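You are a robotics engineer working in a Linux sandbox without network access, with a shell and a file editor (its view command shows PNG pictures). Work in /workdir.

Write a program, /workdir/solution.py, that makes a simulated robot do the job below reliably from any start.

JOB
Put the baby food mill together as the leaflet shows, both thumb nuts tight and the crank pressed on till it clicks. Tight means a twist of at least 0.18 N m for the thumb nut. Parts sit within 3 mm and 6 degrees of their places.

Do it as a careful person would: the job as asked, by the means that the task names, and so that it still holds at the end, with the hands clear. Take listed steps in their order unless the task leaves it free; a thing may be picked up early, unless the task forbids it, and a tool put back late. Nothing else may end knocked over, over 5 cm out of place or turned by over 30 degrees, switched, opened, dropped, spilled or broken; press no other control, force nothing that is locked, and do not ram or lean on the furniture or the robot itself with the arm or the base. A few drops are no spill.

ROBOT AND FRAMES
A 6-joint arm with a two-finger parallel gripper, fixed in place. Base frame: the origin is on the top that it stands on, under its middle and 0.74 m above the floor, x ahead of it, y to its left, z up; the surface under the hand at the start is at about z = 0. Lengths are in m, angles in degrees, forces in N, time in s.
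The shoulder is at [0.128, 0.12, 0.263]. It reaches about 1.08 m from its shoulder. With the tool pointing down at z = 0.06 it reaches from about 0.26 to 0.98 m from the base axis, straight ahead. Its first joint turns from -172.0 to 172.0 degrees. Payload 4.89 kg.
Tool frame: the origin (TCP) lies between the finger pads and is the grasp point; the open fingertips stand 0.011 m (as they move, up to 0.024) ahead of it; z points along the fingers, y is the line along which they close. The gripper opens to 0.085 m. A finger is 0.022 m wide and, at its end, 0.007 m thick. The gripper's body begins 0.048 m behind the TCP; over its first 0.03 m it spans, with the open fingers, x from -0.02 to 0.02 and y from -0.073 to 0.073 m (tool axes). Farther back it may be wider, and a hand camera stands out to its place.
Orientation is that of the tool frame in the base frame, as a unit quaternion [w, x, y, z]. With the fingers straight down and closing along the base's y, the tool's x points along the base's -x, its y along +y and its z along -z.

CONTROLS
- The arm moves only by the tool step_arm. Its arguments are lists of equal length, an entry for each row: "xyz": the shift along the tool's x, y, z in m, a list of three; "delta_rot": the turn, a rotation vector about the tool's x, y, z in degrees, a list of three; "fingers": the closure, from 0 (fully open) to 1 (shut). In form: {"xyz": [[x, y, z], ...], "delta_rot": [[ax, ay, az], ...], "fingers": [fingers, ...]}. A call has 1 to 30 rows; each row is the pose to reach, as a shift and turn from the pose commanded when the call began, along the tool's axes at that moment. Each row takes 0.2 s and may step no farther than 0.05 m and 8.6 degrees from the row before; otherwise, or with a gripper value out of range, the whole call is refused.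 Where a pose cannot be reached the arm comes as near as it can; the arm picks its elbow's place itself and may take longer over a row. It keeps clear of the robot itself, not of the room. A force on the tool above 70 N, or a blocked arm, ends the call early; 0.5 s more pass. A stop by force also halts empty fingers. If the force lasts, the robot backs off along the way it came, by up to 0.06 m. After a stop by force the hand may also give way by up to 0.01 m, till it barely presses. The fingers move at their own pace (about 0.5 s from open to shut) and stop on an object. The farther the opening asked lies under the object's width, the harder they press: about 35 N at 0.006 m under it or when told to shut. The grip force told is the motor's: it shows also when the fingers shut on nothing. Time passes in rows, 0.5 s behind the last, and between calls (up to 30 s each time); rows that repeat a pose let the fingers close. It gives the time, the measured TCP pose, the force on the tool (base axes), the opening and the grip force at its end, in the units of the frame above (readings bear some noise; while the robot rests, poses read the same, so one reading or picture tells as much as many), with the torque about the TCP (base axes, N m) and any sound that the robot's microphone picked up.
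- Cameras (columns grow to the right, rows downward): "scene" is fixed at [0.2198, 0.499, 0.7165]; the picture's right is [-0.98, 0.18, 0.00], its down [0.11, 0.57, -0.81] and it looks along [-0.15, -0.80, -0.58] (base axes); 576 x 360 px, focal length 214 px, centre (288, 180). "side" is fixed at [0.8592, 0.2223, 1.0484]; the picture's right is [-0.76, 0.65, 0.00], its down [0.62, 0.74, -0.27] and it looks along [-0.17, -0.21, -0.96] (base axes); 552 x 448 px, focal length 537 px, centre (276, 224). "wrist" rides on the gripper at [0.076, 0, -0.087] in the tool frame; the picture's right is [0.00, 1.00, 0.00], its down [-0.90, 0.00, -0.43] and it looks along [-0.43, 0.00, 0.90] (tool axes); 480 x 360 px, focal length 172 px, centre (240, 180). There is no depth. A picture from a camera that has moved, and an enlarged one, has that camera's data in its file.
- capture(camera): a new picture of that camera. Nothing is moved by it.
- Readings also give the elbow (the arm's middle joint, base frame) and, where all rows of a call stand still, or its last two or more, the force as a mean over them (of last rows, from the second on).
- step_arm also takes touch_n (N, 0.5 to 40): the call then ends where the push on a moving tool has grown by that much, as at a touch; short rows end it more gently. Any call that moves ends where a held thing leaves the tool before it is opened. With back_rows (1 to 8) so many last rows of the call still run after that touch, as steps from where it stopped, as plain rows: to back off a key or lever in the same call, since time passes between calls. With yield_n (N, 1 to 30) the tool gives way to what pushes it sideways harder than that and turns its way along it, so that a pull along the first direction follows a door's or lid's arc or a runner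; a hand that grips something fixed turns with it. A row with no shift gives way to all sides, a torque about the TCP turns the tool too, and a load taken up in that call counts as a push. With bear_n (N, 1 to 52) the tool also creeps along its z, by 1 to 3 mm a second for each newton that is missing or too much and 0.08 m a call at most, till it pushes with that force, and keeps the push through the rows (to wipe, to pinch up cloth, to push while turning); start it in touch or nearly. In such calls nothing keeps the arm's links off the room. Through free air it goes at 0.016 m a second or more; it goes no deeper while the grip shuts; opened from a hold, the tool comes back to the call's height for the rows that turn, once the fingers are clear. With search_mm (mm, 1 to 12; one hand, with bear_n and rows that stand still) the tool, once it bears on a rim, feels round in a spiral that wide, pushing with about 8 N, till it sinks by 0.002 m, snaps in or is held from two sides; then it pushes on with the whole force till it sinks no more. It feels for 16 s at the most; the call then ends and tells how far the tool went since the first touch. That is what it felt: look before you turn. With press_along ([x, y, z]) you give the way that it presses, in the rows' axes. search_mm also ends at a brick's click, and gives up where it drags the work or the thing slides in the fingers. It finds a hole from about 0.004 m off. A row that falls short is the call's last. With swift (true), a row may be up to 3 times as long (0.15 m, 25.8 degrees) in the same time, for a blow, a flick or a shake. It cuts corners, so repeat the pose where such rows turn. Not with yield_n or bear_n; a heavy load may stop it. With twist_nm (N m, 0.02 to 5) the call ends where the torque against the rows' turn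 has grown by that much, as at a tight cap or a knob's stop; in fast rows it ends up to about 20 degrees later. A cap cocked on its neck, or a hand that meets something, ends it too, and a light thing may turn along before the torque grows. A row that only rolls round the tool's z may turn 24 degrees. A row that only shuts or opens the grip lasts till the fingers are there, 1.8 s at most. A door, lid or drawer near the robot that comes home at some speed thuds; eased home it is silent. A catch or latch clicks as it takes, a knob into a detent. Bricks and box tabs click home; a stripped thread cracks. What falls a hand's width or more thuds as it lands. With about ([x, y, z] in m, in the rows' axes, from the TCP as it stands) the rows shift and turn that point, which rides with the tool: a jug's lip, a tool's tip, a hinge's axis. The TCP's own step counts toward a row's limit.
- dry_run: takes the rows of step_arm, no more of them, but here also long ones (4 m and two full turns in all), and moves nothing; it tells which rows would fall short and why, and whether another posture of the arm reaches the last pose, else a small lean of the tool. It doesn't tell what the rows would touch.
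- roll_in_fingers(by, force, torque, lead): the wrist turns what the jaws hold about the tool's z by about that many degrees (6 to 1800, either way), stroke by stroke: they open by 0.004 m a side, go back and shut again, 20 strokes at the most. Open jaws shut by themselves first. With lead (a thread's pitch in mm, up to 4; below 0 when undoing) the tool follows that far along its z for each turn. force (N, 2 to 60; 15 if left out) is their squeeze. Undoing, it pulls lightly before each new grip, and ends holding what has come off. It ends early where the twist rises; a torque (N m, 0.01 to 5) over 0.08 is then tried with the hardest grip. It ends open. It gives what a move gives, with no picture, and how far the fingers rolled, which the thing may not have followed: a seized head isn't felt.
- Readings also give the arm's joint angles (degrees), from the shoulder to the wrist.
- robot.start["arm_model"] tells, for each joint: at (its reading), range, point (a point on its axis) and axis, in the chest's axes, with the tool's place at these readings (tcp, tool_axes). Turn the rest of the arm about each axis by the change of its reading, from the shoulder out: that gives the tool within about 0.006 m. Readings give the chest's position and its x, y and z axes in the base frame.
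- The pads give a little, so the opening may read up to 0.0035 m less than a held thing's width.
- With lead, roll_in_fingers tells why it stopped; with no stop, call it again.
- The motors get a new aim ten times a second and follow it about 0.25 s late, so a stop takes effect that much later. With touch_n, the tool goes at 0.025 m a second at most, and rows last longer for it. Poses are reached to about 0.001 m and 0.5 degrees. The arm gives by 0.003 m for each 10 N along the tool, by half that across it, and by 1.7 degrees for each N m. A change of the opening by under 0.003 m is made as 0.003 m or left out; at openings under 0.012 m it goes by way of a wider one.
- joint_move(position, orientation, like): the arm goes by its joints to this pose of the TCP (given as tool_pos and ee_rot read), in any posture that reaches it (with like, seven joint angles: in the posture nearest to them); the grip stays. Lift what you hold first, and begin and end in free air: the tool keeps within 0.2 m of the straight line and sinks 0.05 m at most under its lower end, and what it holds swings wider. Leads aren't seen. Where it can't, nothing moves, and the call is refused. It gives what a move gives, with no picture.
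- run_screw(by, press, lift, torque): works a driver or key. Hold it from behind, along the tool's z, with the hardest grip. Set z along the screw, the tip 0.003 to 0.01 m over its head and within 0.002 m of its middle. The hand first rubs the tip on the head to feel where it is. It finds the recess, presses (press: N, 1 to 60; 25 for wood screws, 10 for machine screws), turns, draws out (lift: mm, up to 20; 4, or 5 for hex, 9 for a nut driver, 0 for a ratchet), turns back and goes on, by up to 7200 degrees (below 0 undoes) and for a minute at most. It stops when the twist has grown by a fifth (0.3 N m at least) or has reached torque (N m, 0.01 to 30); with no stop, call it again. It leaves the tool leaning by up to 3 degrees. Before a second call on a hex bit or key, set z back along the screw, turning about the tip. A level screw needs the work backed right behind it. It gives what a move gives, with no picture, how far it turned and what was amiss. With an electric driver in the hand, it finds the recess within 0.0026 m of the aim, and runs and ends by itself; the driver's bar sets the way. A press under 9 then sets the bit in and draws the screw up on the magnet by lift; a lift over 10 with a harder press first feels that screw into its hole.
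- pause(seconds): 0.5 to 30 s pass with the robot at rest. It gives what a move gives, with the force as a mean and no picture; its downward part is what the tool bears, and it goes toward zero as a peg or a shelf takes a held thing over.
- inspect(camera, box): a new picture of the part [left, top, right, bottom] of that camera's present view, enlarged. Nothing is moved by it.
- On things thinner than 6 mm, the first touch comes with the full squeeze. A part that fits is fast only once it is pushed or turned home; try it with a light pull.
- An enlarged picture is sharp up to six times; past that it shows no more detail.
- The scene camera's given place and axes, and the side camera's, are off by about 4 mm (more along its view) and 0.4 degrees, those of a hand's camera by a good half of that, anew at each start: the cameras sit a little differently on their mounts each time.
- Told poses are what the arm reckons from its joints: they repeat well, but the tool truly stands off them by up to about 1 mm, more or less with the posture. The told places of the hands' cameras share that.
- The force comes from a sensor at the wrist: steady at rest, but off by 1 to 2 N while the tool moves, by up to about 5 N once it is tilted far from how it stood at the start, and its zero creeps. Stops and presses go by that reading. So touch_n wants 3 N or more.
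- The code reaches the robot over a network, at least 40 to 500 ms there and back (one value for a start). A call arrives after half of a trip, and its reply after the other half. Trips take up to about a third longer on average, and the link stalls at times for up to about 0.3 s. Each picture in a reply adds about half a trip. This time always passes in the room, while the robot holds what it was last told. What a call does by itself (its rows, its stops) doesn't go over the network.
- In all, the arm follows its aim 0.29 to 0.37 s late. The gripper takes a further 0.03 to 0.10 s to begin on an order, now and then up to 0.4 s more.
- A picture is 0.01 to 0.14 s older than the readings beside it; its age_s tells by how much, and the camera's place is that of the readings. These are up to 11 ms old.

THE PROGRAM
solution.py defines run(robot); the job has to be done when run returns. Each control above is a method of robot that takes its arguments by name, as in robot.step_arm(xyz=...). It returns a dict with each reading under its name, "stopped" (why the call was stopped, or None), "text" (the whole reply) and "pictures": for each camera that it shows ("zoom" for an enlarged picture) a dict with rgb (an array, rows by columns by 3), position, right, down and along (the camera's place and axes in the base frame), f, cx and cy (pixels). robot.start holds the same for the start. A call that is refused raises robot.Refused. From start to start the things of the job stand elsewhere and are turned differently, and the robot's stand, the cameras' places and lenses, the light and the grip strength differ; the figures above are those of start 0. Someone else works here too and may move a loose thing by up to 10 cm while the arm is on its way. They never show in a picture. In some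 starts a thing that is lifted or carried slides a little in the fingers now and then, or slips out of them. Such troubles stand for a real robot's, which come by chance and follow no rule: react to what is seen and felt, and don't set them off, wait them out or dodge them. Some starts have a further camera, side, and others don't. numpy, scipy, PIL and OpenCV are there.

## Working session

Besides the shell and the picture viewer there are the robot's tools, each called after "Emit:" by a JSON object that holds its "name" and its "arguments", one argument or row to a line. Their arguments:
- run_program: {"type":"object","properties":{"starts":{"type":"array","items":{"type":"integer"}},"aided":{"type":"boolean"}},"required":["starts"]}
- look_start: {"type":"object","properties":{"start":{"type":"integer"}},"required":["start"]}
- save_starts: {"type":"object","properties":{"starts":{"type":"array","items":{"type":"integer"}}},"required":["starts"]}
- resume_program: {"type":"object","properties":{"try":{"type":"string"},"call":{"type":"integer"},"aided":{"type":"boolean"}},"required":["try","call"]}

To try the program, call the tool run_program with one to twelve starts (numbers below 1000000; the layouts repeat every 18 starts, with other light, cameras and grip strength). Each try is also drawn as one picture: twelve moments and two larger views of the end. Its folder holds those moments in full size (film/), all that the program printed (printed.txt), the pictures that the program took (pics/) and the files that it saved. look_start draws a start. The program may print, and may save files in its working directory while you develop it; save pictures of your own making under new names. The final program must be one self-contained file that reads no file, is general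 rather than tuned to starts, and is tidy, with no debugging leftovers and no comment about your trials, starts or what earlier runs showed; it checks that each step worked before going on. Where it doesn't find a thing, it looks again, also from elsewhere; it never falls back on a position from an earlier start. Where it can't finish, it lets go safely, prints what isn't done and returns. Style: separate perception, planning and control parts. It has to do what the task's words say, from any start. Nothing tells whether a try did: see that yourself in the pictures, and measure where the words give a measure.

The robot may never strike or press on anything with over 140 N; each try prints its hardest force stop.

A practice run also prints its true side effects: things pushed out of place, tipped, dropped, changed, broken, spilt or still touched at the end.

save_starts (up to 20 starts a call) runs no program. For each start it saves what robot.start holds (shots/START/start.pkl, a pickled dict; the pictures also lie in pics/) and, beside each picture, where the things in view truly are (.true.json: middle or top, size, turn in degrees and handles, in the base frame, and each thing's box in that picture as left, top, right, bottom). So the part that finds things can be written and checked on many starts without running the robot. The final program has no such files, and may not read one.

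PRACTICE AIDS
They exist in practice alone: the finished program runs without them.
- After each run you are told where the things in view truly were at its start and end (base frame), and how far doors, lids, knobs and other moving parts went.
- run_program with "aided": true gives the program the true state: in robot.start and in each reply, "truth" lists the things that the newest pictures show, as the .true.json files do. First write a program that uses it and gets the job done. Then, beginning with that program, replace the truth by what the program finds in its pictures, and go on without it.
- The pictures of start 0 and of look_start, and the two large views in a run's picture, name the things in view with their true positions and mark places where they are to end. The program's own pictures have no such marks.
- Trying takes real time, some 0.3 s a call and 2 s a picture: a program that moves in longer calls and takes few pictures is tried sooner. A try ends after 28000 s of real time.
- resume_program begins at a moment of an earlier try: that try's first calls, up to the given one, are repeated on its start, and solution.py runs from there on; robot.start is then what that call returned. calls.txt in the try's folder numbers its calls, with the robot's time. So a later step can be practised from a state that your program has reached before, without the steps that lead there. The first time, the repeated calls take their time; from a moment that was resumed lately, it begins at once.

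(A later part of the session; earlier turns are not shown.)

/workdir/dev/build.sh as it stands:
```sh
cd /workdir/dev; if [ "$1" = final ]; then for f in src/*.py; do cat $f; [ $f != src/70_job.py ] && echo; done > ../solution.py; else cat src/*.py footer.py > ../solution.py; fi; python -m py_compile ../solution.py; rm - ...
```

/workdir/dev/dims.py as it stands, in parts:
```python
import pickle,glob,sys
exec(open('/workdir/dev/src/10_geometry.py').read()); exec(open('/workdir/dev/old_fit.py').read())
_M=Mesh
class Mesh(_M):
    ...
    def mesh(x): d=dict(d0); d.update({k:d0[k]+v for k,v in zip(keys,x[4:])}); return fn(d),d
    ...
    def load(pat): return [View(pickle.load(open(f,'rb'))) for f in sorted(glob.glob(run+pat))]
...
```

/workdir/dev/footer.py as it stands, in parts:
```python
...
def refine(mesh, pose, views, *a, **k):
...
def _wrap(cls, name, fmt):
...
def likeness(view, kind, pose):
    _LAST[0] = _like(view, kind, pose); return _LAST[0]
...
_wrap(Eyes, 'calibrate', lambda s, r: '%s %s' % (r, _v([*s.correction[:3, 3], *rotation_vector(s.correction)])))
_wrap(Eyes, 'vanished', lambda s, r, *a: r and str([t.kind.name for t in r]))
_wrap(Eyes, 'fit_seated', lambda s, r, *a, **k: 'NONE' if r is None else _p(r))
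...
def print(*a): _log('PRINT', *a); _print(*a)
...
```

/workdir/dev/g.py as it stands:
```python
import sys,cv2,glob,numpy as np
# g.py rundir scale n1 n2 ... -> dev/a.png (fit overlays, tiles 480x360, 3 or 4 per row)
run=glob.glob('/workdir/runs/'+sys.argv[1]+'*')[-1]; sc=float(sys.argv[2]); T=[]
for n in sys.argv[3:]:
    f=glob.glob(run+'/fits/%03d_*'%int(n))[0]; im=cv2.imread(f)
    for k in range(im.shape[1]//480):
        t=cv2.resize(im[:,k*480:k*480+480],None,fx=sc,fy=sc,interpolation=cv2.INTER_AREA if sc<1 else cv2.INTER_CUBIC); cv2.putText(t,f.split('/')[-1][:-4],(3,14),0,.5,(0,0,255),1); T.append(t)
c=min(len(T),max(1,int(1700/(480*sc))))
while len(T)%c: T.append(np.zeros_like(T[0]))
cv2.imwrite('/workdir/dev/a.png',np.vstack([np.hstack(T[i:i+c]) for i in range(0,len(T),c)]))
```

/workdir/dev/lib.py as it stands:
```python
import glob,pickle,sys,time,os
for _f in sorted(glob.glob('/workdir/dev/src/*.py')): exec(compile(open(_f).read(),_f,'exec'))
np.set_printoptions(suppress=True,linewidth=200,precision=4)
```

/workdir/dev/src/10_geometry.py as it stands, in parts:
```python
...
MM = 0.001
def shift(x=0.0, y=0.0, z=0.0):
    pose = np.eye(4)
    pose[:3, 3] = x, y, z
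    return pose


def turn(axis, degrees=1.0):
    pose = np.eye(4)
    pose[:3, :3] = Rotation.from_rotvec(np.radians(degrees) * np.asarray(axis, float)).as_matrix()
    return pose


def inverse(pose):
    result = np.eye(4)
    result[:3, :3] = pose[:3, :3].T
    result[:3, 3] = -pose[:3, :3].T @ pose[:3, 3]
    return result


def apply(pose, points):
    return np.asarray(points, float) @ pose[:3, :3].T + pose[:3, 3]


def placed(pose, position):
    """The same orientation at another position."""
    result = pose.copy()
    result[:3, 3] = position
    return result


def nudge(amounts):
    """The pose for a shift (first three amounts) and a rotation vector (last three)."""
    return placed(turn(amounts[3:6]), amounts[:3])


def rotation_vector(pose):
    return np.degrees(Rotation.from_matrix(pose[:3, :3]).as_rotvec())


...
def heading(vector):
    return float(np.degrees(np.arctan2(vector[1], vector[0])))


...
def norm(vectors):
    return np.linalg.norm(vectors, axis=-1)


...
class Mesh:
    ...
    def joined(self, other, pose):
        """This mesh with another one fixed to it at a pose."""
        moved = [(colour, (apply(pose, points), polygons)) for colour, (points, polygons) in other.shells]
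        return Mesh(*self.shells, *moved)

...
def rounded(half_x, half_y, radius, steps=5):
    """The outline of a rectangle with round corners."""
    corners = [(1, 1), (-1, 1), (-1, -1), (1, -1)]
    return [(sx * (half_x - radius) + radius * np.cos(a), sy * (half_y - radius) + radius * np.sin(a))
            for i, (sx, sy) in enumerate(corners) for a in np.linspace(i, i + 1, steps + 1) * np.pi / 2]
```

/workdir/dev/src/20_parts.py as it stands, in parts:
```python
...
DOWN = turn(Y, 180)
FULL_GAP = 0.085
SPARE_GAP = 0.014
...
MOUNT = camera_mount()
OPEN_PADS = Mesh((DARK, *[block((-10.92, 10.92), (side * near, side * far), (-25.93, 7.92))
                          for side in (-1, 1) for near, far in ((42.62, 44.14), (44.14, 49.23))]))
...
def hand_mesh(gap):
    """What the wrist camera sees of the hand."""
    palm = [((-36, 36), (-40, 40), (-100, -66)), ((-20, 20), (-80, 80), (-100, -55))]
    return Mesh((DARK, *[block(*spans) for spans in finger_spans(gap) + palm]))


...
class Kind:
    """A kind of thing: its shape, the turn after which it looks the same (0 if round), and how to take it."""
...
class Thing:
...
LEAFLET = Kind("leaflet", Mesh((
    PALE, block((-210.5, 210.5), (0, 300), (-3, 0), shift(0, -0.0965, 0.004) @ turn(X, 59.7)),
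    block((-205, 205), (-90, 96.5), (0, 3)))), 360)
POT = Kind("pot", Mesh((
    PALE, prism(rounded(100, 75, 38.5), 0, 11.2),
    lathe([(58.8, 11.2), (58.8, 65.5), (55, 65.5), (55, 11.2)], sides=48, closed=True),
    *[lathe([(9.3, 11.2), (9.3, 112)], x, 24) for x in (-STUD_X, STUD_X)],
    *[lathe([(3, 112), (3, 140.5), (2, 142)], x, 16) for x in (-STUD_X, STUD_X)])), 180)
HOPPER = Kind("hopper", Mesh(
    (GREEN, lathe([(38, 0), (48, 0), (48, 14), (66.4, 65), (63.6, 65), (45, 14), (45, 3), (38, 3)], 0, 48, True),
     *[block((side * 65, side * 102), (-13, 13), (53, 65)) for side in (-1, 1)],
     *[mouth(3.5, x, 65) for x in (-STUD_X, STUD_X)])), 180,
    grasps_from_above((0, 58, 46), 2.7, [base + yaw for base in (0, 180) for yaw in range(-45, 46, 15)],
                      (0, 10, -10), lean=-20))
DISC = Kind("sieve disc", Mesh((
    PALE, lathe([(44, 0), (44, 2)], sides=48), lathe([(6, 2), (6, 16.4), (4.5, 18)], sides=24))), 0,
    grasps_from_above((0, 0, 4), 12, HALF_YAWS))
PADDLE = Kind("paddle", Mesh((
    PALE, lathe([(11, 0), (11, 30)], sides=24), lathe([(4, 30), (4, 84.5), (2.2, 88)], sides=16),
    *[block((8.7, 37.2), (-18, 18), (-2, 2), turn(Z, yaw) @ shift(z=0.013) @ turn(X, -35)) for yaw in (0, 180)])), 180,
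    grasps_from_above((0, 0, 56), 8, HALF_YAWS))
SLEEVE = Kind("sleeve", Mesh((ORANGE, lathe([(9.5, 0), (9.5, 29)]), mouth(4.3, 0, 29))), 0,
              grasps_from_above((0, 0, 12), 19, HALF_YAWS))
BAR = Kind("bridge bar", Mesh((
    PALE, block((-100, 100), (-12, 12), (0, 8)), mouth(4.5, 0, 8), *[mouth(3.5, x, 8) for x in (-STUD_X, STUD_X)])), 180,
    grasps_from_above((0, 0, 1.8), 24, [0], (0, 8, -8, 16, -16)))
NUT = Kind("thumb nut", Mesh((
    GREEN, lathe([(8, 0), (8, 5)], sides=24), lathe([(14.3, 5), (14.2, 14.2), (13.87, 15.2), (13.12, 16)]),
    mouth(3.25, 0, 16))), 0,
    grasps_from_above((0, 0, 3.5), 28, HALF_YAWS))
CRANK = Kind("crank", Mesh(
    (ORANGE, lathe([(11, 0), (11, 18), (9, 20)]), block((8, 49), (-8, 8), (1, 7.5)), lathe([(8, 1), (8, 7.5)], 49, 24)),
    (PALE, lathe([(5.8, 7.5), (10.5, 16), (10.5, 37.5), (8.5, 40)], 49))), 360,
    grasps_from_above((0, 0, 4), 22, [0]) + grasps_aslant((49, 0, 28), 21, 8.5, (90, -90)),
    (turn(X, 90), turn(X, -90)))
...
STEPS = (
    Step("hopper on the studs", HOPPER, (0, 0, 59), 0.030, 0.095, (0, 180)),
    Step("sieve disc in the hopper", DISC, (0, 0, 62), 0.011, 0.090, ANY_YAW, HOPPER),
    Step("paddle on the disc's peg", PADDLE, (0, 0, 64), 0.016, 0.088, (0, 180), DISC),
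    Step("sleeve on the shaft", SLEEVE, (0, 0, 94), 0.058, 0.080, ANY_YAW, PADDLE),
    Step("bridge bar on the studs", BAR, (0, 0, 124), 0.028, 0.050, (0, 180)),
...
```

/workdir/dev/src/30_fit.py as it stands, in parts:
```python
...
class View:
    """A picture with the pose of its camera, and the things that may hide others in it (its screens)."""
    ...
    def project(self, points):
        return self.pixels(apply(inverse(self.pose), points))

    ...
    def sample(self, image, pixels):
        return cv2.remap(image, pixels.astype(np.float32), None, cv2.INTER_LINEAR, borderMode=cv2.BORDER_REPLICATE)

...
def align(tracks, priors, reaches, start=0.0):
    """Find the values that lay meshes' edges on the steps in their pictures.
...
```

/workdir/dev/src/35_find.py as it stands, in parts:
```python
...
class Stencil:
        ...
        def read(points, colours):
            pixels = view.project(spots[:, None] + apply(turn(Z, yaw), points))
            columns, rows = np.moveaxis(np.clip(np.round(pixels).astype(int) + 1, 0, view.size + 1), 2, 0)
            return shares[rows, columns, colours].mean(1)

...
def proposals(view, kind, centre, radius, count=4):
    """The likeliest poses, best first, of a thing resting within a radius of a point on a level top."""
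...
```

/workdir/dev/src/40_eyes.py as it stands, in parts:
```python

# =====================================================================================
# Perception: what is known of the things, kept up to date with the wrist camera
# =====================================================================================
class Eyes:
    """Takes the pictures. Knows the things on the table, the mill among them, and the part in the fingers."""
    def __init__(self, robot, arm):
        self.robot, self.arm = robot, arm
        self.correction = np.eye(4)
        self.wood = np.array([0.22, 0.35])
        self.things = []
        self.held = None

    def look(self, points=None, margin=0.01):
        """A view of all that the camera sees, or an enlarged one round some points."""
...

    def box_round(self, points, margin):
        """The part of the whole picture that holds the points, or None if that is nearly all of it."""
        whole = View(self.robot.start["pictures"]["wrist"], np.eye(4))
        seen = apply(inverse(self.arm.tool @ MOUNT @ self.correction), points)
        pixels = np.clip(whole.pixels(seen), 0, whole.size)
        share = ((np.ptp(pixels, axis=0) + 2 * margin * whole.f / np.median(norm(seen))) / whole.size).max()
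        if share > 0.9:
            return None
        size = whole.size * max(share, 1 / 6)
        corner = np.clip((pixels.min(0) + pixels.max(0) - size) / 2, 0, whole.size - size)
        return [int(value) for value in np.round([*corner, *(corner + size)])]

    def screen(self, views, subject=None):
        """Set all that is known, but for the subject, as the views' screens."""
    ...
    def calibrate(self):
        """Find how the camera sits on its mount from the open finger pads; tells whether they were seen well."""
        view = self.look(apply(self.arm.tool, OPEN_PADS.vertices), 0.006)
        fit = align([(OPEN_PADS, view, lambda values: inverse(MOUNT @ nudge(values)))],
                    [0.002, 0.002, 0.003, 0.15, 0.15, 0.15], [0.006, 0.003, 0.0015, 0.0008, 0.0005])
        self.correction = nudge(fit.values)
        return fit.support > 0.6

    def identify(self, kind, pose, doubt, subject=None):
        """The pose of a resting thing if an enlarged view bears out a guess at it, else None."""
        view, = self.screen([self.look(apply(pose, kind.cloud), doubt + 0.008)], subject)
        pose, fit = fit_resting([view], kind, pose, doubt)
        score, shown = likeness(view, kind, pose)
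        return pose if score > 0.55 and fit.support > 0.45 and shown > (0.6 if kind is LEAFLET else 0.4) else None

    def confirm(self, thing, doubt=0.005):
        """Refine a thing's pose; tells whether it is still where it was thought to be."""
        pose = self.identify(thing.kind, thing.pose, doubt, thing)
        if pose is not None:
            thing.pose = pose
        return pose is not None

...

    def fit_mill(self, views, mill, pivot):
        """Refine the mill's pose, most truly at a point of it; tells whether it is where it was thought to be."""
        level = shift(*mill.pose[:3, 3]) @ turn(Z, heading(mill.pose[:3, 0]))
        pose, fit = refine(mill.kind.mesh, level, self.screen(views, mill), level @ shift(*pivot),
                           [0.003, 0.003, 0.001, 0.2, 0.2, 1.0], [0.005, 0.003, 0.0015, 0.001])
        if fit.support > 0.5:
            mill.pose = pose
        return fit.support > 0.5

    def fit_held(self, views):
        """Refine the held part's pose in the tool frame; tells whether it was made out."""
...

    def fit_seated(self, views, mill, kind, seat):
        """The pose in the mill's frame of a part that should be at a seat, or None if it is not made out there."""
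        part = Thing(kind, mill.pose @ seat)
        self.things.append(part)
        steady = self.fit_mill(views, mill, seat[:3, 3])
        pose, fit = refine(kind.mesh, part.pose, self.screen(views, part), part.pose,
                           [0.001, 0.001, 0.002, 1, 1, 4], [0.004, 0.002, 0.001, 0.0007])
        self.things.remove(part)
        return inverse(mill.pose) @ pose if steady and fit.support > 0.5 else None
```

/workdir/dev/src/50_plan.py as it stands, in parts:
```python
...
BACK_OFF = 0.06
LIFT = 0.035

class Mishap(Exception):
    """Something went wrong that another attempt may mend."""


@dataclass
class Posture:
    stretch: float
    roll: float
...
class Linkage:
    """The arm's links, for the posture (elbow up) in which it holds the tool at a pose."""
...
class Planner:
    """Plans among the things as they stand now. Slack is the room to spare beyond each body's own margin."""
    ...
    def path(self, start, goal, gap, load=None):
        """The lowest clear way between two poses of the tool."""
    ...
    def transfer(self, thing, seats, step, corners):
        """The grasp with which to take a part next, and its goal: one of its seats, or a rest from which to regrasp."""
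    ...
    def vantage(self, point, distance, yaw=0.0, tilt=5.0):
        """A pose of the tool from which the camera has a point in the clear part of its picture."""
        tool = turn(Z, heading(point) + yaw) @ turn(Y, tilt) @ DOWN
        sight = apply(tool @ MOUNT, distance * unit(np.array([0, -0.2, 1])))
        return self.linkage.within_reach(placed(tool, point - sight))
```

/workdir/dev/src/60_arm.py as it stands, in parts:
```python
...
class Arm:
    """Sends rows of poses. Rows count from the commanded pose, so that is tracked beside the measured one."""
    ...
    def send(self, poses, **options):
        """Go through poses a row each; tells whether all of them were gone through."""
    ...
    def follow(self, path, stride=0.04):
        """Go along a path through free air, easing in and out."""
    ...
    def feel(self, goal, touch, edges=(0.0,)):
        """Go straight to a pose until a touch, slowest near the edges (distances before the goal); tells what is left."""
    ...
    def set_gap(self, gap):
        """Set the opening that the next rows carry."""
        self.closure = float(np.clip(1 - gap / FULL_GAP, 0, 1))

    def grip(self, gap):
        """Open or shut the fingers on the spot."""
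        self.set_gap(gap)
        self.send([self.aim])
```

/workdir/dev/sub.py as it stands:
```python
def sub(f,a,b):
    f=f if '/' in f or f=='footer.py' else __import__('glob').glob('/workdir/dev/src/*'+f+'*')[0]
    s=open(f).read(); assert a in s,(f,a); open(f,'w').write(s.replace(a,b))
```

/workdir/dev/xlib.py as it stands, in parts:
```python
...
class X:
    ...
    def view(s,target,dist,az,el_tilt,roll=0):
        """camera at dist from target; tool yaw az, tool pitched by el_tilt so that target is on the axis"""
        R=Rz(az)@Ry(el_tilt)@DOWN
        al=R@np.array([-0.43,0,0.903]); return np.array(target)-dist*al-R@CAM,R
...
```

```bash
cd /workdir/dev; cat > src/70_job.py <<'E'

# =====================================================================================
# The job
# =====================================================================================

KINDS = (LEAFLET, POT, HOPPER, DISC, BAR, CRANK, PADDLE, SLEEVE, NUT, NUT)
ATTEMPTS = 8


class Job:
    def __init__(self, robot):
        self.arm = Arm(robot)
        self.eyes = Eyes(robot, self.arm)
        self.linkage = Linkage(robot.start)
        self.mill = Thing(POT, np.eye(4))
        self.seated = {POT: np.eye(4)}
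        self.corners = []
        self.grasp = None

    def planner(self, but=None):
        return Planner(self.linkage, [thing for thing in self.eyes.things if thing is not but])

    def travel(self, goal):
        gap = max(self.arm.gap, FULL_GAP * (1 - self.arm.closure))
        self.arm.follow(self.planner().path(self.arm.aim, goal, gap, self.eyes.held))

    # ---- finding things ----

    def search(self, stations, wanted):
        """Look from one station after another until the wanted things are found; tells whether they were."""
        self.arm.set_gap(FULL_GAP)
        for station in stations:
            if not any(thing in self.eyes.lost for thing in wanted):
                return True
            self.travel(station)
            self.eyes.take_stock(self.eyes.look())
        return not any(thing in self.eyes.lost for thing in wanted)

    def survey(self):
        """Calibrate the camera, then find the tall things from high up and the small ones from lower down."""
        leaflet, parts = Thing(LEAFLET, np.eye(4)), [Thing(kind, np.eye(4)) for kind in KINDS[2:]]
        self.arm.set_gap(FULL_GAP)
        self.arm.follow([placed(self.arm.aim, [*self.arm.aim[:2, 3], 0.5])])
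        bearing = heading(self.arm.aim[:3, 3])
        high = [turn(Z, bearing + offset) @ shift(0.55, 0, 0.6) @ turn(Y, 18) @ DOWN for offset in (0, -35, 35, -70, 70)]
        for station in high:
            self.travel(station)
            if self.eyes.calibrate():
                break
        self.eyes.lost = [leaflet, self.mill]
        self.search(high, [leaflet, self.mill])
        self.eyes.lost += parts
        bearing = heading(self.mill.middle)
        self.search([turn(Z, bearing + offset) @ shift(0.76, 0, 0.38) @ DOWN for offset in (-20, -40, 5, 30)], parts)
        self.corners = [thing.middle for thing in self.eyes.things if thing.kind is not LEAFLET]

    def recover_lost(self):
        """Look for the things that are no longer where they were."""
        for thing in list(self.eyes.lost):
            near = thing.middle * [1, 1, 0]
            planner = self.planner()
            stations = [planner.vantage(near, 0.40, yaw) for yaw in (0, 80, -80)]
            stations += [planner.vantage(apply(turn(Z, offset), near), 0.48) for offset in (-22, 22)]
            stations += [planner.vantage(near * 0.7, 0.55, yaw) for yaw in (60, -60)]
            if not self.search(stations, [thing]):
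                raise Mishap(f"the {thing.kind.name} is not to be seen")

    # ---- taking and putting down ----

    def pick(self, thing, grasp):
        self.arm.set_gap(grasp.width + SPARE_GAP)
        self.travel(thing.pose @ grasp.tool @ shift(z=-BACK_OFF))
        self.eyes.expect(thing, 0.005)
        self.arm.follow([thing.pose @ grasp.tool @ shift(z=-0.035)])
        if self.arm.feel(thing.pose @ grasp.tool, 5) > 0.003:
            raise Mishap(f"the fingers met something on their way to the {thing.kind.name}")
        self.eyes.expect(thing, 0.002)
        self.arm.grip(0)
        self.grasp = grasp
        self.eyes.take(thing)
        self.arm.follow([shift(z=LIFT) @ self.arm.aim], 0.015)

    def release(self):
        self.arm.grip(self.grasp.width + SPARE_GAP)
        self.eyes.let_go()
        self.arm.follow([self.arm.aim @ shift(z=-BACK_OFF)], 0.02)

    def put_down(self, rest):
        thing = self.eyes.held
        self.travel(shift(z=LIFT) @ rest @ inverse(thing.pose))
        self.eyes.fit_held([self.eyes.look_at_held()])
        self.arm.follow([shift(z=0.01) @ rest @ inverse(thing.pose)])
        self.arm.feel(shift(z=-0.002) @ rest @ inverse(thing.pose), 4)
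        self.release()
        self.eyes.expect(thing, 0.006)

    # ---- seating ----

    def seats(self, step):
        x, y, z = np.array(step.seat) * MM
        dx, dy, _ = self.seated[step.guide][:3, 3]
        return [shift(x + dx, y + dy, z) @ turn(Z, yaw) for yaw in step.yaws]

    def over(self, seat, rise):
        return shift(z=rise) @ self.mill.pose @ seat @ inverse(self.eyes.held.pose)

    def sight(self, seat):
        views = [self.eyes.look(self.mill.cloud), self.eyes.look_at_held()]
        if not self.eyes.fit_held(views):
            raise Mishap("held part not seen")
        if not self.eyes.fit_mill(views, self.mill, seat[:3, 3]):
            self.eyes.lose(self.mill)
            raise Mishap("mill not seen")

    def insert(self, step, seat):
        self.travel(self.over(seat, step.clear))
        self.sight(seat)
        self.arm.follow([self.over(seat, step.clear), self.over(seat, step.entry + 0.007)], 0.02)
        self.sight(seat)
        self.arm.follow([self.over(seat, step.entry + 0.004)])
        return self.arm.feel(self.over(seat, -0.004), 6, (0.005, step.entry + 0.003)) - 0.004

    def attempt(self, step):
        self.recover_lost()
        thing = min((thing for thing in self.eyes.things if thing.kind is step.kind), key=lambda thing: norm(thing.middle))
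        while True:
            seats = [self.mill.pose @ seat for seat in self.seats(step)]
            grasp, goal, final = self.planner(thing).transfer(thing, seats, step, self.corners)
            self.pick(thing, grasp)
            if final:
                break
            self.put_down(goal)
        seat = inverse(self.mill.pose) @ goal
        left = self.insert(step, seat)
        print(step.name, "left", left)
        if step.kind is NUT:
            for _ in range(3):
                self.arm.read(self.arm.robot.roll_in_fingers(by=1800, torque=0.25, lead=1.0))
                if "twist" in self.arm.text:
                    break
        if step.kind is CRANK:
            for force in (10, 20, 30, 45):
                self.arm.send([self.arm.aim] * 8, bear_n=force)
            self.arm.send([self.arm.aim] * 8, bear_n=2)
        self.release()
        views = [self.eyes.look(self.mill.cloud), self.eyes.look(apply(self.mill.pose @ seat, step.kind.cloud))]
        pose = self.eyes.fit_seated(views, self.mill, thing, seat)
        pose = seat if pose is None else shift(*pose[:2, 3], seat[2, 3]) @ turn(Z, heading(pose[:3, 0]))
        self.eyes.things.remove(thing)
        self.seated[step.kind] = pose
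        self.mill.kind = Kind("mill", self.mill.kind.mesh.joined(step.kind.mesh, pose), 360)

    def do(self, step):
        for _ in range(ATTEMPTS):
            try:
                return self.attempt(step)
            except Mishap as mishap:
                print(f"{step.name}: {mishap}")
                if self.eyes.held and "left the tool" in str(mishap):
                    self.eyes.lose(self.eyes.let_go())
                elif self.eyes.held:
                    raise
                self.arm.follow([self.arm.aim @ shift(z=-0.03)])
        raise Mishap("gave up")


def run(robot):
    job = Job(robot)
    job.survey()
    for step in STEPS:
        job.do(step)
E
python - <<'E'
from sub import sub
s=open('src/40_eyes.py').read()
a=s.index('    def confirm('); b=s.index('    def fit_mill(')
s=s[:a]+'''    def expect(self, thing, doubt):
        """Refine the pose of a thing on the table; it counts as lost if it is not where it was thought to be."""
        pose = self.identify(thing.kind, thing.pose, doubt, thing)
        if pose is None:
            self.lose(thing)
            raise Mishap(f"the {thing.kind.name} is not where it was")
        thing.pose = pose

    def lose(self, thing):
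        self.things.remove(thing)
        self.lost.append(thing)

    def take(self, thing):
        """Note that the fingers have shut on a thing."""
        self.things.remove(thing)
        thing.pose, self.held = inverse(self.arm.tool) @ thing.pose, thing

    def let_go(self):
        """Note that the held part has left the fingers, and return it."""
        thing, self.held = self.held, None
        thing.pose = self.arm.tool @ thing.pose
        self.things.append(thing)
        return thing

    def take_stock(self, view):
        """Give up the things that a wide view shows to be gone, and search it for the lost ones, large ones first."""
        for thing in list(self.things):
            score, shown = likeness(self.screen([view], thing)[0], thing.kind, thing.pose)
            if shown > 0.6 and score < 0.25:
                self.lose(thing)
        below = view.pose[:3, 3] * [1, 1, 0]
        for thing in sorted(self.lost, key=lambda thing: -thing.kind.size):
            for guess in proposals(self.screen([view])[0], thing.kind, below, 1.2 * view.pose[2, 3], 3):
                pose = self.identify(thing.kind, guess, max(0.006, thing.kind.size / 25))
                if pose is not None:
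                    thing.pose = pose
                    self.lost.remove(thing)
                    self.things.append(thing)
                    break

'''+s[b:]
open('src/40_eyes.py','w').write(s)
sub('eyes','''        self.things = []
''','''        self.things, self.lost = [], []
''')
sub('eyes','''    def box_round(''','''    def look_at_held(self):
        return self.look(apply(self.arm.tool, self.held.cloud))

    def box_round(''')
sub('eyes','''mill, kind, seat):''','mill, part, seat):')
sub('eyes','''        part = Thing(kind, mill.pose @ seat)
        self.things.append(part)
''','''        part.pose = mill.pose @ seat
''')
sub('eyes','refine(kind.mesh, part.pose','refine(part.kind.mesh, part.pose')
sub('eyes','''        self.things.remove(part)
''','')
sub('plan','''class Mishap(Exception):
    """Something went wrong that another attempt may mend."""


''','')
sub('geometry','''# =====================================================================================
# Geometry''','''
class Mishap(Exception):
    """Something went wrong that another attempt may mend."""


# =====================================================================================
# Geometry''')
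sub('footer.py',"_wrap(Eyes, 'vanished', lambda s, r, *a: r and str([t.kind.name for t in r]))","_wrap(Eyes, 'lose', lambda s, r, t: t.kind.name)")
E
cat > l.sh <<'E'
# l.sh run [grep -v pattern]
cut -c1-${W:-260} /workdir/runs/$1*/log.txt | grep -v "\] path\|identify.*ok\|fit_held True" | sed 's/ sd \[[^]]*\]//; s/stopped in row \([0-9]*\): the force on the tool changed by as much/TOUCH/; s/ (0\.[0-9]s cpu)//; s/-0\.00/0/g; s/ 0\.00/ 0/g'
E
sh build.sh
```

```text
(no output)
```

Emit:
{"name": "run_program", "arguments": {
  "starts": [0,1]
}}

```text
start 0: the program ran to its end; ended at 217 s after 126 calls; force stops 0; side effects: none; picture: runs/010_start0/film.png
truly, at the start (base frame, m): food mill pot middle [0.627, 0.085, 0.071], turned 140.0 degrees; mill hopper middle [0.923, -0.068, 0.033], turned 134.0 degrees; sieve disc middle [0.847, -0.315, 0.009], turned -174.0 degrees; mill paddle middle [0.706, -0.223, 0.044], turned 37.0 degrees; pressure sleeve middle [0.81, -0.209, 0.015], turned 146.0 degrees; bridge bar middle [0.806, -0.141, 0.004], turned 135.0 degrees; thumb nut middle [0.664, -0.108, 0.008], turned 122.0 degrees; thumb nut middle [0.903, -0.233, 0.008], turned -45.0 degrees; mill crank middle [0.793, 0.006, 0.02], turned -137.0 degrees; food mill leaflet middle [0.383, -0.076, 0.133], turned 146.0 degrees
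truly, at the end (base frame, m): food mill pot middle [0.627, 0.085, 0.071], turned 140.0 degrees; mill hopper middle [0.627, 0.084, 0.092], turned 140.0 degrees; sieve disc middle [0.627, 0.084, 0.071], turned -167.0 degrees; mill paddle middle [0.627, 0.084, 0.108], turned 140.0 degrees; pressure sleeve middle [0.627, 0.084, 0.109], turned 121.0 degrees; bridge bar middle [0.627, 0.084, 0.128], turned 140.0 degrees; thumb nut middle [0.664, -0.108, 0.008], turned 122.0 degrees; thumb nut middle [0.903, -0.233, 0.008], turned -45.0 degrees; mill crank middle [0.793, 0.006, 0.02], turned -137.0 degrees
hopper on the studs left -0.0008268713391434783
sieve disc in the hopper left 0.00021980246513301094
paddle on the disc's peg left 0.0006357959247058516
sleeve on the shaft left 0.0010851546212396037
bridge bar on the studs left 0.00030400770191593447
first thumb nut tight: no way to take the thumb nut
first thumb nut tight: no way to take the thumb nut
first thumb nut tight: no way to take the thumb nut
first thumb nut tight: no way to take the thumb nut
first thumb nut tight: no way to take the thumb nut
first thumb nut tight: no way to take the thumb nut
first thumb nut tight: no way to take the thumb nut
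first thumb nut tight: no way to take the thumb nut
Traceback (most recent call last):
  File "solution.py", line 1336, in run
    try: _run(_Spy(robot))
         ~~~~^^^^^^^^^^^^^
  File "solution.py", line 1264, in run
    job.do(step)
    ~~~~~~^^^^^^
  File "solution.py", line 1257, in do
    raise Mishap("gave up")
<run_path>.Mishap: gave up

start 1: the program ran to its end; ended at 91 s after 49 calls; force stops 0; side effects: mill sieve is still touched; picture: runs/010_start1/film.png
truly, at the start (base frame, m): food mill pot middle [0.573, 0.067, 0.071], turned -31.0 degrees; mill hopper middle [0.937, -0.089, 0.033], turned -58.0 degrees; sieve disc middle [0.83, -0.304, 0.009], turned -59.0 degrees; mill paddle middle [0.711, -0.236, 0.044], turned 61.0 degrees; pressure sleeve middle [0.652, -0.177, 0.015], turned 124.0 degrees; bridge bar middle [0.761, -0.12, 0.004], turned 131.0 degrees; thumb nut middle [0.701, -0.149, 0.008], turned 83.0 degrees; thumb nut middle [0.892, -0.227, 0.008], turned -20.0 degrees; mill crank middle [0.791, -0.017, 0.02], turned -135.0 degrees; food mill leaflet middle [0.363, -0.162, 0.133], turned 142.0 degrees
truly, at the end (base frame, m): food mill pot middle [0.573, 0.067, 0.071], turned -31.0 degrees; mill hopper middle [0.57, 0.067, 0.111], turned -30.0 degrees; sieve disc middle [0.572, 0.066, 0.162], turned -14.0 degrees; mill paddle middle [0.711, -0.236, 0.044], turned 61.0 degrees; pressure sleeve middle [0.652, -0.177, 0.015], turned 124.0 degrees; bridge bar middle [0.761, -0.12, 0.004], turned 131.0 degrees; thumb nut middle [0.701, -0.149, 0.008], turned 83.0 degrees; thumb nut middle [0.892, -0.227, 0.008], turned -20.0 degrees; mill crank middle [0.791, -0.017, 0.02], turned -135.0 degrees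; food mill leaflet middle [0.363, -0.162, 0.133], turned 142.0 degrees
hopper on the studs left 0.02041689553640931
sieve disc in the hopper: mill not seen
Traceback (most recent call last):
  File "solution.py", line 1336, in run
    try: _run(_Spy(robot))
         ~~~~^^^^^^^^^^^^^
  File "solution.py", line 1264, in run
    job.do(step)
    ~~~~~~^^^^^^
  File "solution.py", line 1249, in do
    return self.attempt(step)
           ~~~~~~~~~~~~^^^^^^
  File "solution.py", line 1227, in attempt
    left = self.insert(step, seat)
  File "solution.py", line 1210, in insert
    self.sight(seat)
    ~~~~~~~~~~^^^^^^
  File "solution.py", line 1206, in sight
    raise Mishap("mill not seen")
<run_path>.Mishap: mill not seen
```

```bash
cd /workdir; sh dev/l.sh 010_start1 | sed -n '/transfer hopper/,/transfer sieve/p'; sh dev/l.sh 010_start0 | sed -n '/heard/,/no way/p' | cut -c1-170; grep -n "hopper" runs/010_start1/log.txt | grep -o "fit#[0-9]*" | tr '\n' ' '
```

```text
[20 22s] transfer hopper pick (890.8 -138.3 67.9 | yaw 136.9 tilt 160.0) roll 20 str 0.843 -> (554.4 0.3 127.6 | yaw 164.5 tilt 160.0) roll -11 final True
[22 36s]   fit#12 hopper (936.6 -88.5 -1.2 | yaw 121.8 tilt 0.0) d [0.52 1.35 -0.23 0 0 -0.14] sup 0.88 n 278
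[24 42s] feel left 0.1 F [-0.7 -1.4  0.5] 
[25 42s]   fit#13 hopper (936.9 -88.4 -1.2 | yaw 121.8 tilt 0.0) d [0.23 0.08 -0.04 0 0 0.01] sup 0.84 n 260
[26 44s] grip 0.0 -> 3.5 F [-0.4 -1.4  1. ]
[30 51s]   fit#14 hopper (571.1 64.1 154.6 | yaw 151.3 tilt 0.8) d [-0.32 -0.55 -0.70 -0.79 -0.08 -1.76] sup 0.80 n 499
[30 51s]   fit#15 pot (572.0 65.9 -0.7 | yaw 149.8 tilt 0.1) d [0.77 -1.43 -0.45 -0.01 -0.09 0.22] sup 0.90 n 586
[33 56s]   fit#16 hopper (572.3 65.7 95.2 | yaw 150.0 tilt 0.1) d [-0.19 0.08 -0.15 0.03 -0.09 -0.22] sup 0.81 n 507
[33 56s]   fit#17 pot (572.3 66.4 -0.6 | yaw 149.8 tilt 0.1) d [-0.08 -0.55 0.12 -0.01 -0.06 0.08] sup 0.85 n 521
[35 63s] feel left 24.4 F [-0.4 -2.2  1.6] TOUCH 
[35 63s] PRINT hopper on the studs left 0.02041689553640931
[36 65s] grip 16.7 -> 16.8 F [-0.4 -1.1  1.4]
[39 67s]   fit#18 pot (571.9 66.0 -0.6 | yaw 150.2 tilt 0.0) d [0.15 0.52 0.02 0.03 -0.03 0.39] sup 0.73 n 401
[39 67s]   fit#19 hopper (573.2 66.4 59.0 | yaw 152.4 tilt 0.8) d [-0.64 -0.48 0.59 0.75 -0.10 2.55] sup 0.25 n 566
[39 67s] fit_seated NONE
[39 67s] transfer sieve disc pick (830.2 -305.8 28.4 | yaw 150.6 tilt 180.0) roll -2 str 0.878 -> (572.0 66.0 89.9 | yaw -164.8 tilt 180.0) roll -23 final True
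fit#4 fit#12 fit#13 fit#14 fit#16 fit#19 
```

```bash
cd /workdir; sh dev/l.sh 010_start0 | sed -n '/transfer paddle/,/no way/p' | cut -c1-170; python dev/g.py 010_start1 1.15 16 17 19; cat > dev/calls.py <<'E'
import pickle,sys,glob
def calls(run):
    f=open(glob.glob('/workdir/runs/'+run+'*')[-1]+'/calls.pkl','rb'); out=[('start',{},pickle.load(f))]
    while True:
        try: out.append(pickle.load(f))
        except EOFError: return out
if __name__=='__main__':
    C=calls(sys.argv[1])
    for i in range(int(sys.argv[2]),min(len(C),int(sys.argv[3])+1)):
        n,k,r=C[i]
        if 'tool_pos' in r: print(i,n,len(k.get('xyz',[])),k.get('xyz',[[]])[-1] and [round(x*1e3,1) for x in k['xyz'][-1]],{q:w for q,w in k.items() if q not in('xyz','delta_rot','fingers')},r['t'],r['tool_pos'],r['ee_rot'],'F',r['contact_force'],'M',r['moment'],'gap',r['finger_gap'],r['grip_force'],r['stopped'] or '')
        else: print(i,n,k)
E
python dev/calls.py 010_start1 30 37
```

```text
[61 98s] transfer paddle pick (707.3 -223.7 80.4 | yaw 114.3 tilt 180.0) roll 35 str 0.703 -> (626.9 83.6 144.0 | yaw -144.7 tilt 179.9) roll -40 final True
[63 103s]   fit#29 paddle (707.0 -223.8 -0.5 | yaw 37.7 tilt 0.0) d [-0.27 -0.09 -0.44 0 0 -1.58] sup 0.66 n 338
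[65 108s] feel left 0.1 F [-0.9  0.3  0.3] 
[66 108s]   fit#30 paddle (706.8 -223.6 -0.5 | yaw 36.8 tilt 0.0) d [-0.19 0.21 0.05 0 0 -0.98] sup 0.69 n 317
[67 110s] grip 0.0 -> 7.6 F [-0.7  0.  -0.1]
[71 118s]   fit#31 paddle (627.3 83.3 147.9 | yaw 141.1 tilt 0.9) d [0.60 0.53 3.85 0.97 0.34 -0.91] sup 0.62 n 585
[71 118s]   fit#32 mill (627.7 85.1 -0.5 | yaw 140.2 tilt 0.1) d [0.53 -0.64 -0.07 -0.04 0.06 -0.06] sup 0.82 n 307
[74 121s]   fit#33 paddle (628.7 84.6 85.6 | yaw 140.2 tilt 0.3) d [-0.49 0.01 1.07 -0.11 -0.01 -0.17] sup 0.69 n 534
[74 121s]   fit#34 mill (627.7 84.9 -0.1 | yaw 140.1 tilt 0.1) d [-0.04 0.17 0.39 -0.07 0.07 -0.07] sup 0.89 n 201
[76 128s] feel left 4.6 F [-0.5  0.4  0.4] TOUCH 
[76 128s] PRINT paddle on the disc's peg left 006357959247058516
[77 130s] grip 22.0 -> 22.4 F [-0.5  0.1 -0.4]
[80 132s]   fit#35 mill (627.8 85.0 -0.5 | yaw 140.2 tilt 0.1) d [0.05 -0.06 -0.43 -0.05 0.04 0.07] sup 0.82 n 263
[80 132s]   fit#36 paddle (627.5 83.7 63.4 | yaw 143.1 tilt 0.6) d [-0.53 0.15 -0.52 0.61 -0.27 2.94] sup 0.62 n 530
[80 132s] fit_seated (-0.6 1.2 63.9 | yaw 2.9 tilt 0.6)
[80 132s] transfer sleeve pick (811.5 -210.2 36.3 | yaw -161.8 tilt 180.0) roll -44 str 0.819 -> (627.4 83.7 129.8 | yaw 170.2 tilt 179.9) roll 5 final True
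[82 138s]   fit#37 sleeve (810.7 -208.7 0.3 | yaw 3.5 tilt 0.0) d [-0.79 1.45 0.34 0 0 0.33] sup 0.98 n 195
[84 142s] feel left -0.9 F [-0.8  0.   0.4] 
[85 142s]   fit#38 sleeve (810.5 -208.8 0.2 | yaw 3.9 tilt 0.0) d [-0.22 -0.12 -0.08 0 0 0.38] sup 0.94 n 246
[86 144s] grip 0.0 -> 18.9 F [-0.8  0.4  0.1]
[90 151s]   fit#39 sleeve (626.7 84.4 173.3 | yaw -26.2 tilt 0.3) d [0.12 0.91 -0.50 -0.28 -0.06 1.55] sup 0.87 n 311
[90 151s]   fit#40 mill (627.7 84.4 -0.6 | yaw 140.3 tilt 0.1) d [-0.18 0.53 -0.02 0.02 0.12 0.09] sup 0.77 n 233
[93 153s]   fit#41 sleeve (626.7 82.9 158.2 | yaw -26.0 tilt 0.4) d [0.19 -0.03 -0.08 0.11 0.10 1.29] sup 0.90 n 307
[93 153s]   fit#42 mill (627.8 84.4 -0.4 | yaw 140.4 tilt 0.1) d [0.13 -0.05 0.18 0.01 0.10 0.07] sup 0.77 n 225
[95 162s] feel left 5.1 F [-0.4  0.2  0.6] TOUCH 
[95 162s] PRINT sleeve on the shaft left 010851546212396037
[96 163s] grip 33.0 -> 32.7 F [-0.9  0.2 -0.1]
[99 166s]   fit#43 mill (627.9 84.4 -0.0 | yaw 140.4 tilt 0.1) d [0.08 -0.24 0.34 0.07 0.11 0.09] sup 0.76 n 274
[99 166s]   fit#44 sleeve (627.7 83.4 95.2 | yaw -25.5 tilt 0.4) d [0.20 0.27 1.53 0.09 -0.32 -0.85] sup 0.97 n 217
[99 166s] fit_seated (-0.6 1.1 95.2 | yaw -165.9 tilt 0.4)
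[99 166s] transfer bridge bar pick (807.4 -142.6 25.9 | yaw 135.0 tilt 180.0) roll 24 str 0.794 -> (627.8 84.7 149.9 | yaw 140.4 tilt 179.9) roll 35 final True
[101 171s]   fit#45 bar (806.6 -141.9 -0.0 | yaw 135.0 tilt 0.0) d [-0.72 0.72 -0.02 0 0 0.01] sup 1.00 n 210
[103 176s] feel left 0.6 F [-0.6  0.3  0.3] 
[104 176s]   fit#46 bar (806.8 -141.7 0.0 | yaw 135.0 tilt 0.0) d [0.13 0.14 0.04 0 0 0] sup 1.00 n 219
[105 177s] grip 0.0 -> 24.0 F [-0.9  0.4  0.6]
[109 184s]   fit#47 bar (627.2 84.0 173.8 | yaw 140.3 tilt 0.5) d [0.28 0.14 0.33 0.20 -0.26 0.05] sup 0.98 n 410
[109 184s]   fit#48 mill (627.7 84.0 -0.4 | yaw 140.1 tilt 0.1) d [0.05 0.55 -0.38 -0.03 0.07 -0.38] sup 0.93 n 155
[112 186s]   fit#49 bar (626.9 83.4 158.3 | yaw 140.4 tilt 0.2) d [-0.04 0.04 -0.07 0.11 -0.12 -0.02] sup 0.97 n 392
[112 186s]   fit#50 mill (627.6 83.9 -0.5 | yaw 139.9 tilt 0.1) d [0.16 0.09 -0.04 -0.02 0.06 -0.19] sup 0.94 n 160
[114 194s] feel left 4.3 F [-1.1  0.2  0.6] TOUCH 
[114 194s] PRINT bridge bar on the studs left 0030400770191593447
[115 195s] grip 38.0 -> 37.5 F [-0.5  0.  -0.2]
[118 197s]   fit#51 mill (627.8 83.9 -0.5 | yaw 139.9 tilt 0.0) d [-0.07 -0.15 -0.05 0.03 0.04 0.07] sup 0.93 n 256
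[118 197s]   fit#52 bar (627.4 83.6 123.5 | yaw 139.9 tilt 0.6) d [-0.15 0.32 -0.08 -0.02 0.56 -0.02] sup 0.99 n 417
[118 197s] fit_seated (0.1 0.5 124.0 | yaw -0.1 tilt 0.6)
[118 197s] MISHAP in transfer no way to take the thumb nut
30 inspect {'camera': 'wrist', 'box': [105, 25, 480, 306]}
31 step_arm 8 [0.3, -17.9, 56.1] {} 55.8 [0.5545, 0.0029, 0.164] [0.016, 0.147, 0.975, 0.167] F [0.0, -0.5, 0.3] M [-0.08, 0.02, 0.02] gap 0.0035 36.6 
32 inspect {'camera': 'wrist', 'box': [124, 59, 407, 271]}
33 inspect {'camera': 'wrist', 'box': [96, 20, 480, 308]}
34 step_arm 3 [-0.0, -0.5, 3.0] {} 59.2 [0.5547, 0.003, 0.1612] [0.016, 0.147, 0.975, 0.167] F [-0.8, -0.2, -0.3] M [-0.09, -0.1, 0.0] gap 0.0035 36.2 
35 step_arm 25 [-0.6, -12.5, 35.9] {'touch_n': 6} 63.0 [0.5547, 0.0029, 0.1475] [0.013, 0.151, 0.974, 0.171] F [-0.4, -2.2, 1.6] M [0.14, 0.11, -0.09] gap 0.0035 36.5 stopped in row 14: the force on the tool changed by as much as was asked; the commanded pose now lies on the row's line, as far along as the tool got
36 step_arm 1 [0.0, 0.0, 0.0] {} 64.6 [0.5547, 0.003, 0.1476] [0.016, 0.147, 0.974, 0.17] F [-0.4, -1.1, 1.4] M [0.08, -0.04, 0.0] gap 0.0168 0.2 
37 step_arm 8 [-0.0, 0.0, -60.0] {} 67.4 [0.5496, -0.0158, 0.2038] [0.016, 0.147, 0.974, 0.17] F [-0.7, -0.2, 1.0] M [-0.05, -0.08, -0.02] gap 0.0168 0.1 
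```

View /workdir/dev/a.png

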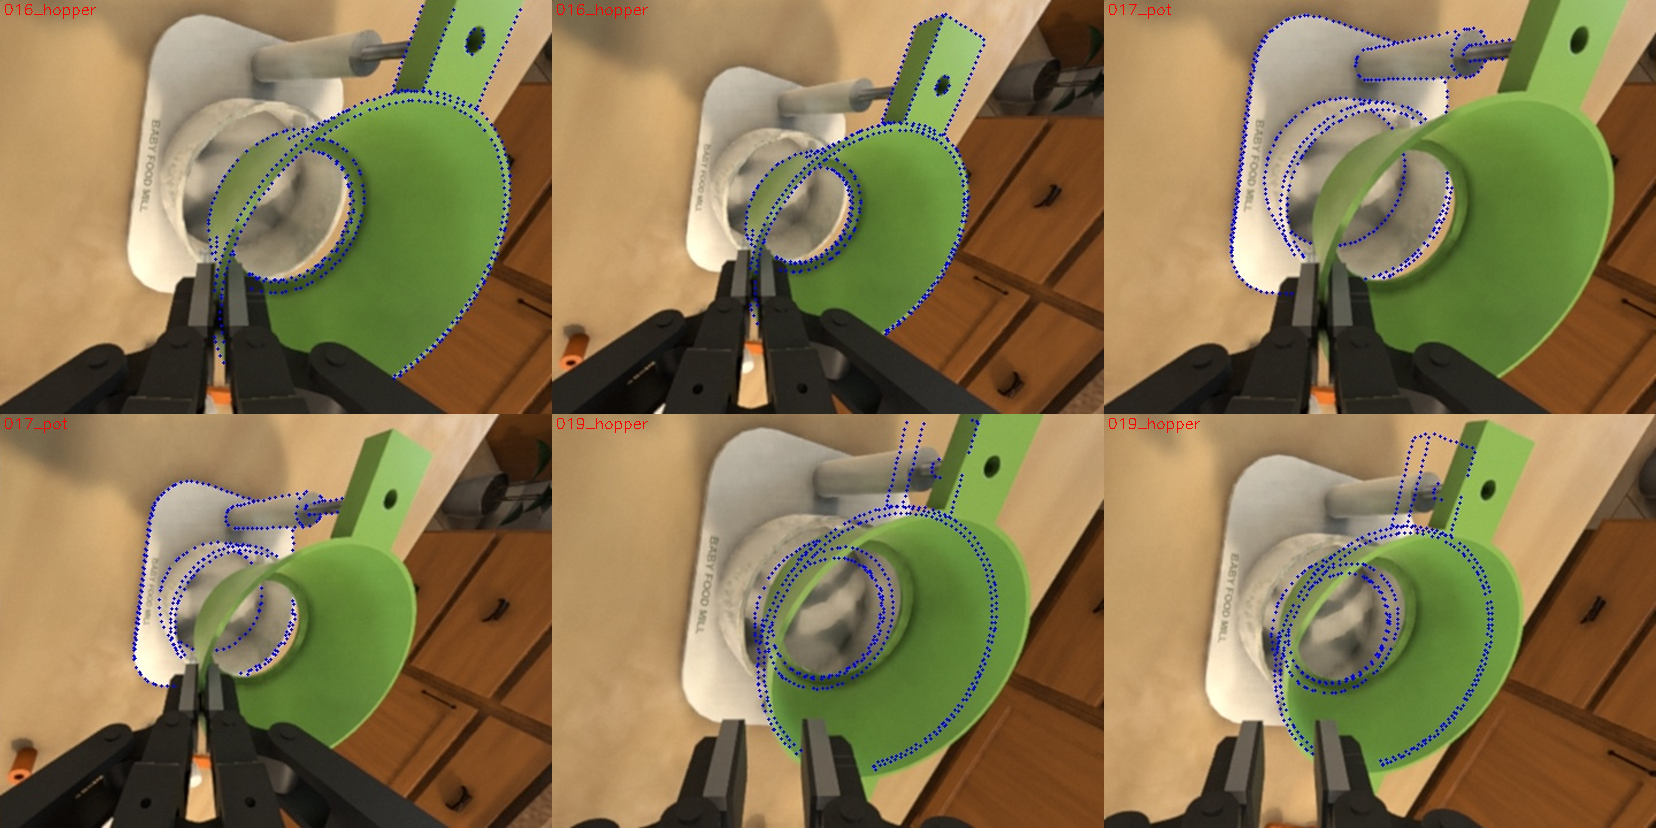

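```bash
cd /workdir/dev; cat > t1.py <<'E'
from lib import *
from calls import calls
C=calls('010_start1')
def pic(i): P=C[i][2]['pictures']; return P.get('zoom',P.get('wrist'))
v=View(pic(3),np.eye(4)); fit=align([(OPEN_PADS,v,lambda x:inverse(MOUNT@nudge(x)))],[.002,.002,.003,.15,.15,.15],[.006,.003,.0015,.0008,.0005]); cal=nudge(fit.values); print(fit.values)
V=[View(pic(i),cal) for i in (38,39)]
for v in V: v.screens=[(hand_mesh(.0168),v.tool)]
P=shift(.5723,.0662,-.0006)@turn(Z,149.8)
H=P@shift(z=.078)
g=[H@shift(z=z)@turn(Y,a)@turn(X,b) for z in(-.004,0,.004) for a in (-8,-4,0,4,8) for b in (-4,0,4)]
pose,fit=refine(HOPPER.mesh,H,V,H,[.005]*3+[5]*3,[.006,.004,.002,.001,.0007],g)
rel=inverse(P)@pose; print(fit.support,rel[:3,3]*1e3,rotation_vector(rel))
print(apply(rel,np.array([[82,0,53],[82,0,65],[-82,0,53],[-82,0,65]])*MM)*1e3)
for v in V: v.screens.append((HOPPER.mesh,pose))
p2,fit=refine(POT.mesh,P,V,P@shift(z=.13),[.003,.003,.001,.2,.2,1],[.004,.002,.001,.0007]); print(fit)
print(apply(inverse(p2)@pose,np.array([[82,0,53],[82,0,65],[-82,0,53],[-82,0,65]])*MM)*1e3)
E
python t1.py; ls ../runs/010_start1/film ../runs/010_start1/pics | head -30
```

```text
[ 0.0021  0.0026  0.004  -0.0142  0.0684  0.1377]
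0.8625678119349005 [ 6.7711  1.6199 78.408 ] [ 1.0448 -7.3274  0.9628]
[[ 81.3391   1.8777 141.4362]
 [ 79.8106   1.6466 153.3362]
 [-81.2985  -0.6793 120.4967]
 [-82.827   -0.9104 132.3967]]
Fit(values=array([ 0.0001,  0.0003,  0.0002,  0.0202, -0.0571,  0.4626]), spread=array([0.0003, 0.0004, 0.0006, 0.1678, 0.148 , 0.273 ]), support=0.7813211845102506, points=439)
[[ 81.275    0.9264 141.1473]
 [ 79.7565   0.7118 153.0489]
 [-81.3988  -0.3247 120.3705]
 [-82.9173  -0.5393 132.2721]]
../runs/010_start1/film:
00_0s.png
01_6s.png
02_18s.png
03_24s.png
04_30s.png
05_42s.png
06_51s.png
07_63s.png
08_68s.png
09_74s.png
10_90s.png
11_91s.png

../runs/010_start1/pics:
000_scene.json
000_scene.png
000_side.json
000_side.png
000_wrist.json
000_wrist.png
004_zoom.json
004_zoom.png
006_wrist.json
006_wrist.png
007_zoom.json
007_zoom.png
008_zoom.json
008_zoom.png
011_wrist.json
```

```bash
cd /workdir/dev; cat > t2.py <<'E'
from lib import *
cals=pickle.load(open('cals2.pkl','rb'))
run=[r for r in cals if '19' in r][0]; T=pickle.load(open(run+'truth.pkl','rb'))['pot'][0]
PS=[pickle.load(open(run+f'pot{i}.pkl','rb')) for i in range(5)]; V=[View(p,nudge(cals[run])) for p in PS]
P=shift(*T['centre'][:2])@turn(Z,T['yaw'])
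P,fit=refine(POT.mesh,P,V,P,[.003,.003,.001,.1,.1,1],[.004,.002,.001,.0007]); print(fit)
ims=[]
for p,v in list(zip(PS,V))[:4]:
    Q,fit=refine(POT.mesh,P,[v],P,[.003,.003,.001,.2,.2,1],[.002,.001,.0007]); print(fit.values)
    # rectified plate top
    g=np.stack(np.meshgrid(np.arange(-110,110,.28),np.arange(85,-85,-.28),[11.2]),-1)[:,:,0]*MM
    im=v.sample(p['rgb'][:,:,::-1].copy(),v.project(apply(Q,g)))
    for x,y in rounded(100,75,38.5,20): cv2.circle(im,(int((x+110)/.28),int((85-y)/.28)),1,(255,0,0),-1)
    ims.append(im)
cv2.imwrite('a.png',np.vstack([np.hstack(ims[:2]),np.hstack(ims[2:])]))
E
python t2.py
```

```text
Fit(values=array([-0.0006,  0.0001, -0.0003,  0.0217,  0.0921,  0.3855]), spread=array([0.0001, 0.0001, 0.0002, 0.0612, 0.0648, 0.0763]), support=0.9453376205787781, points=1866)
[-0.      0.0001  0.0003  0.0072  0.0127 -0.0568]
[-0.0001  0.     -0.0002  0.0185  0.0536  0.0129]
[-0.0001  0.0001 -0.0002  0.0131  0.0589 -0.0186]
[-0.0002 -0.0001 -0.      0.0042  0.0574 -0.0101]
```

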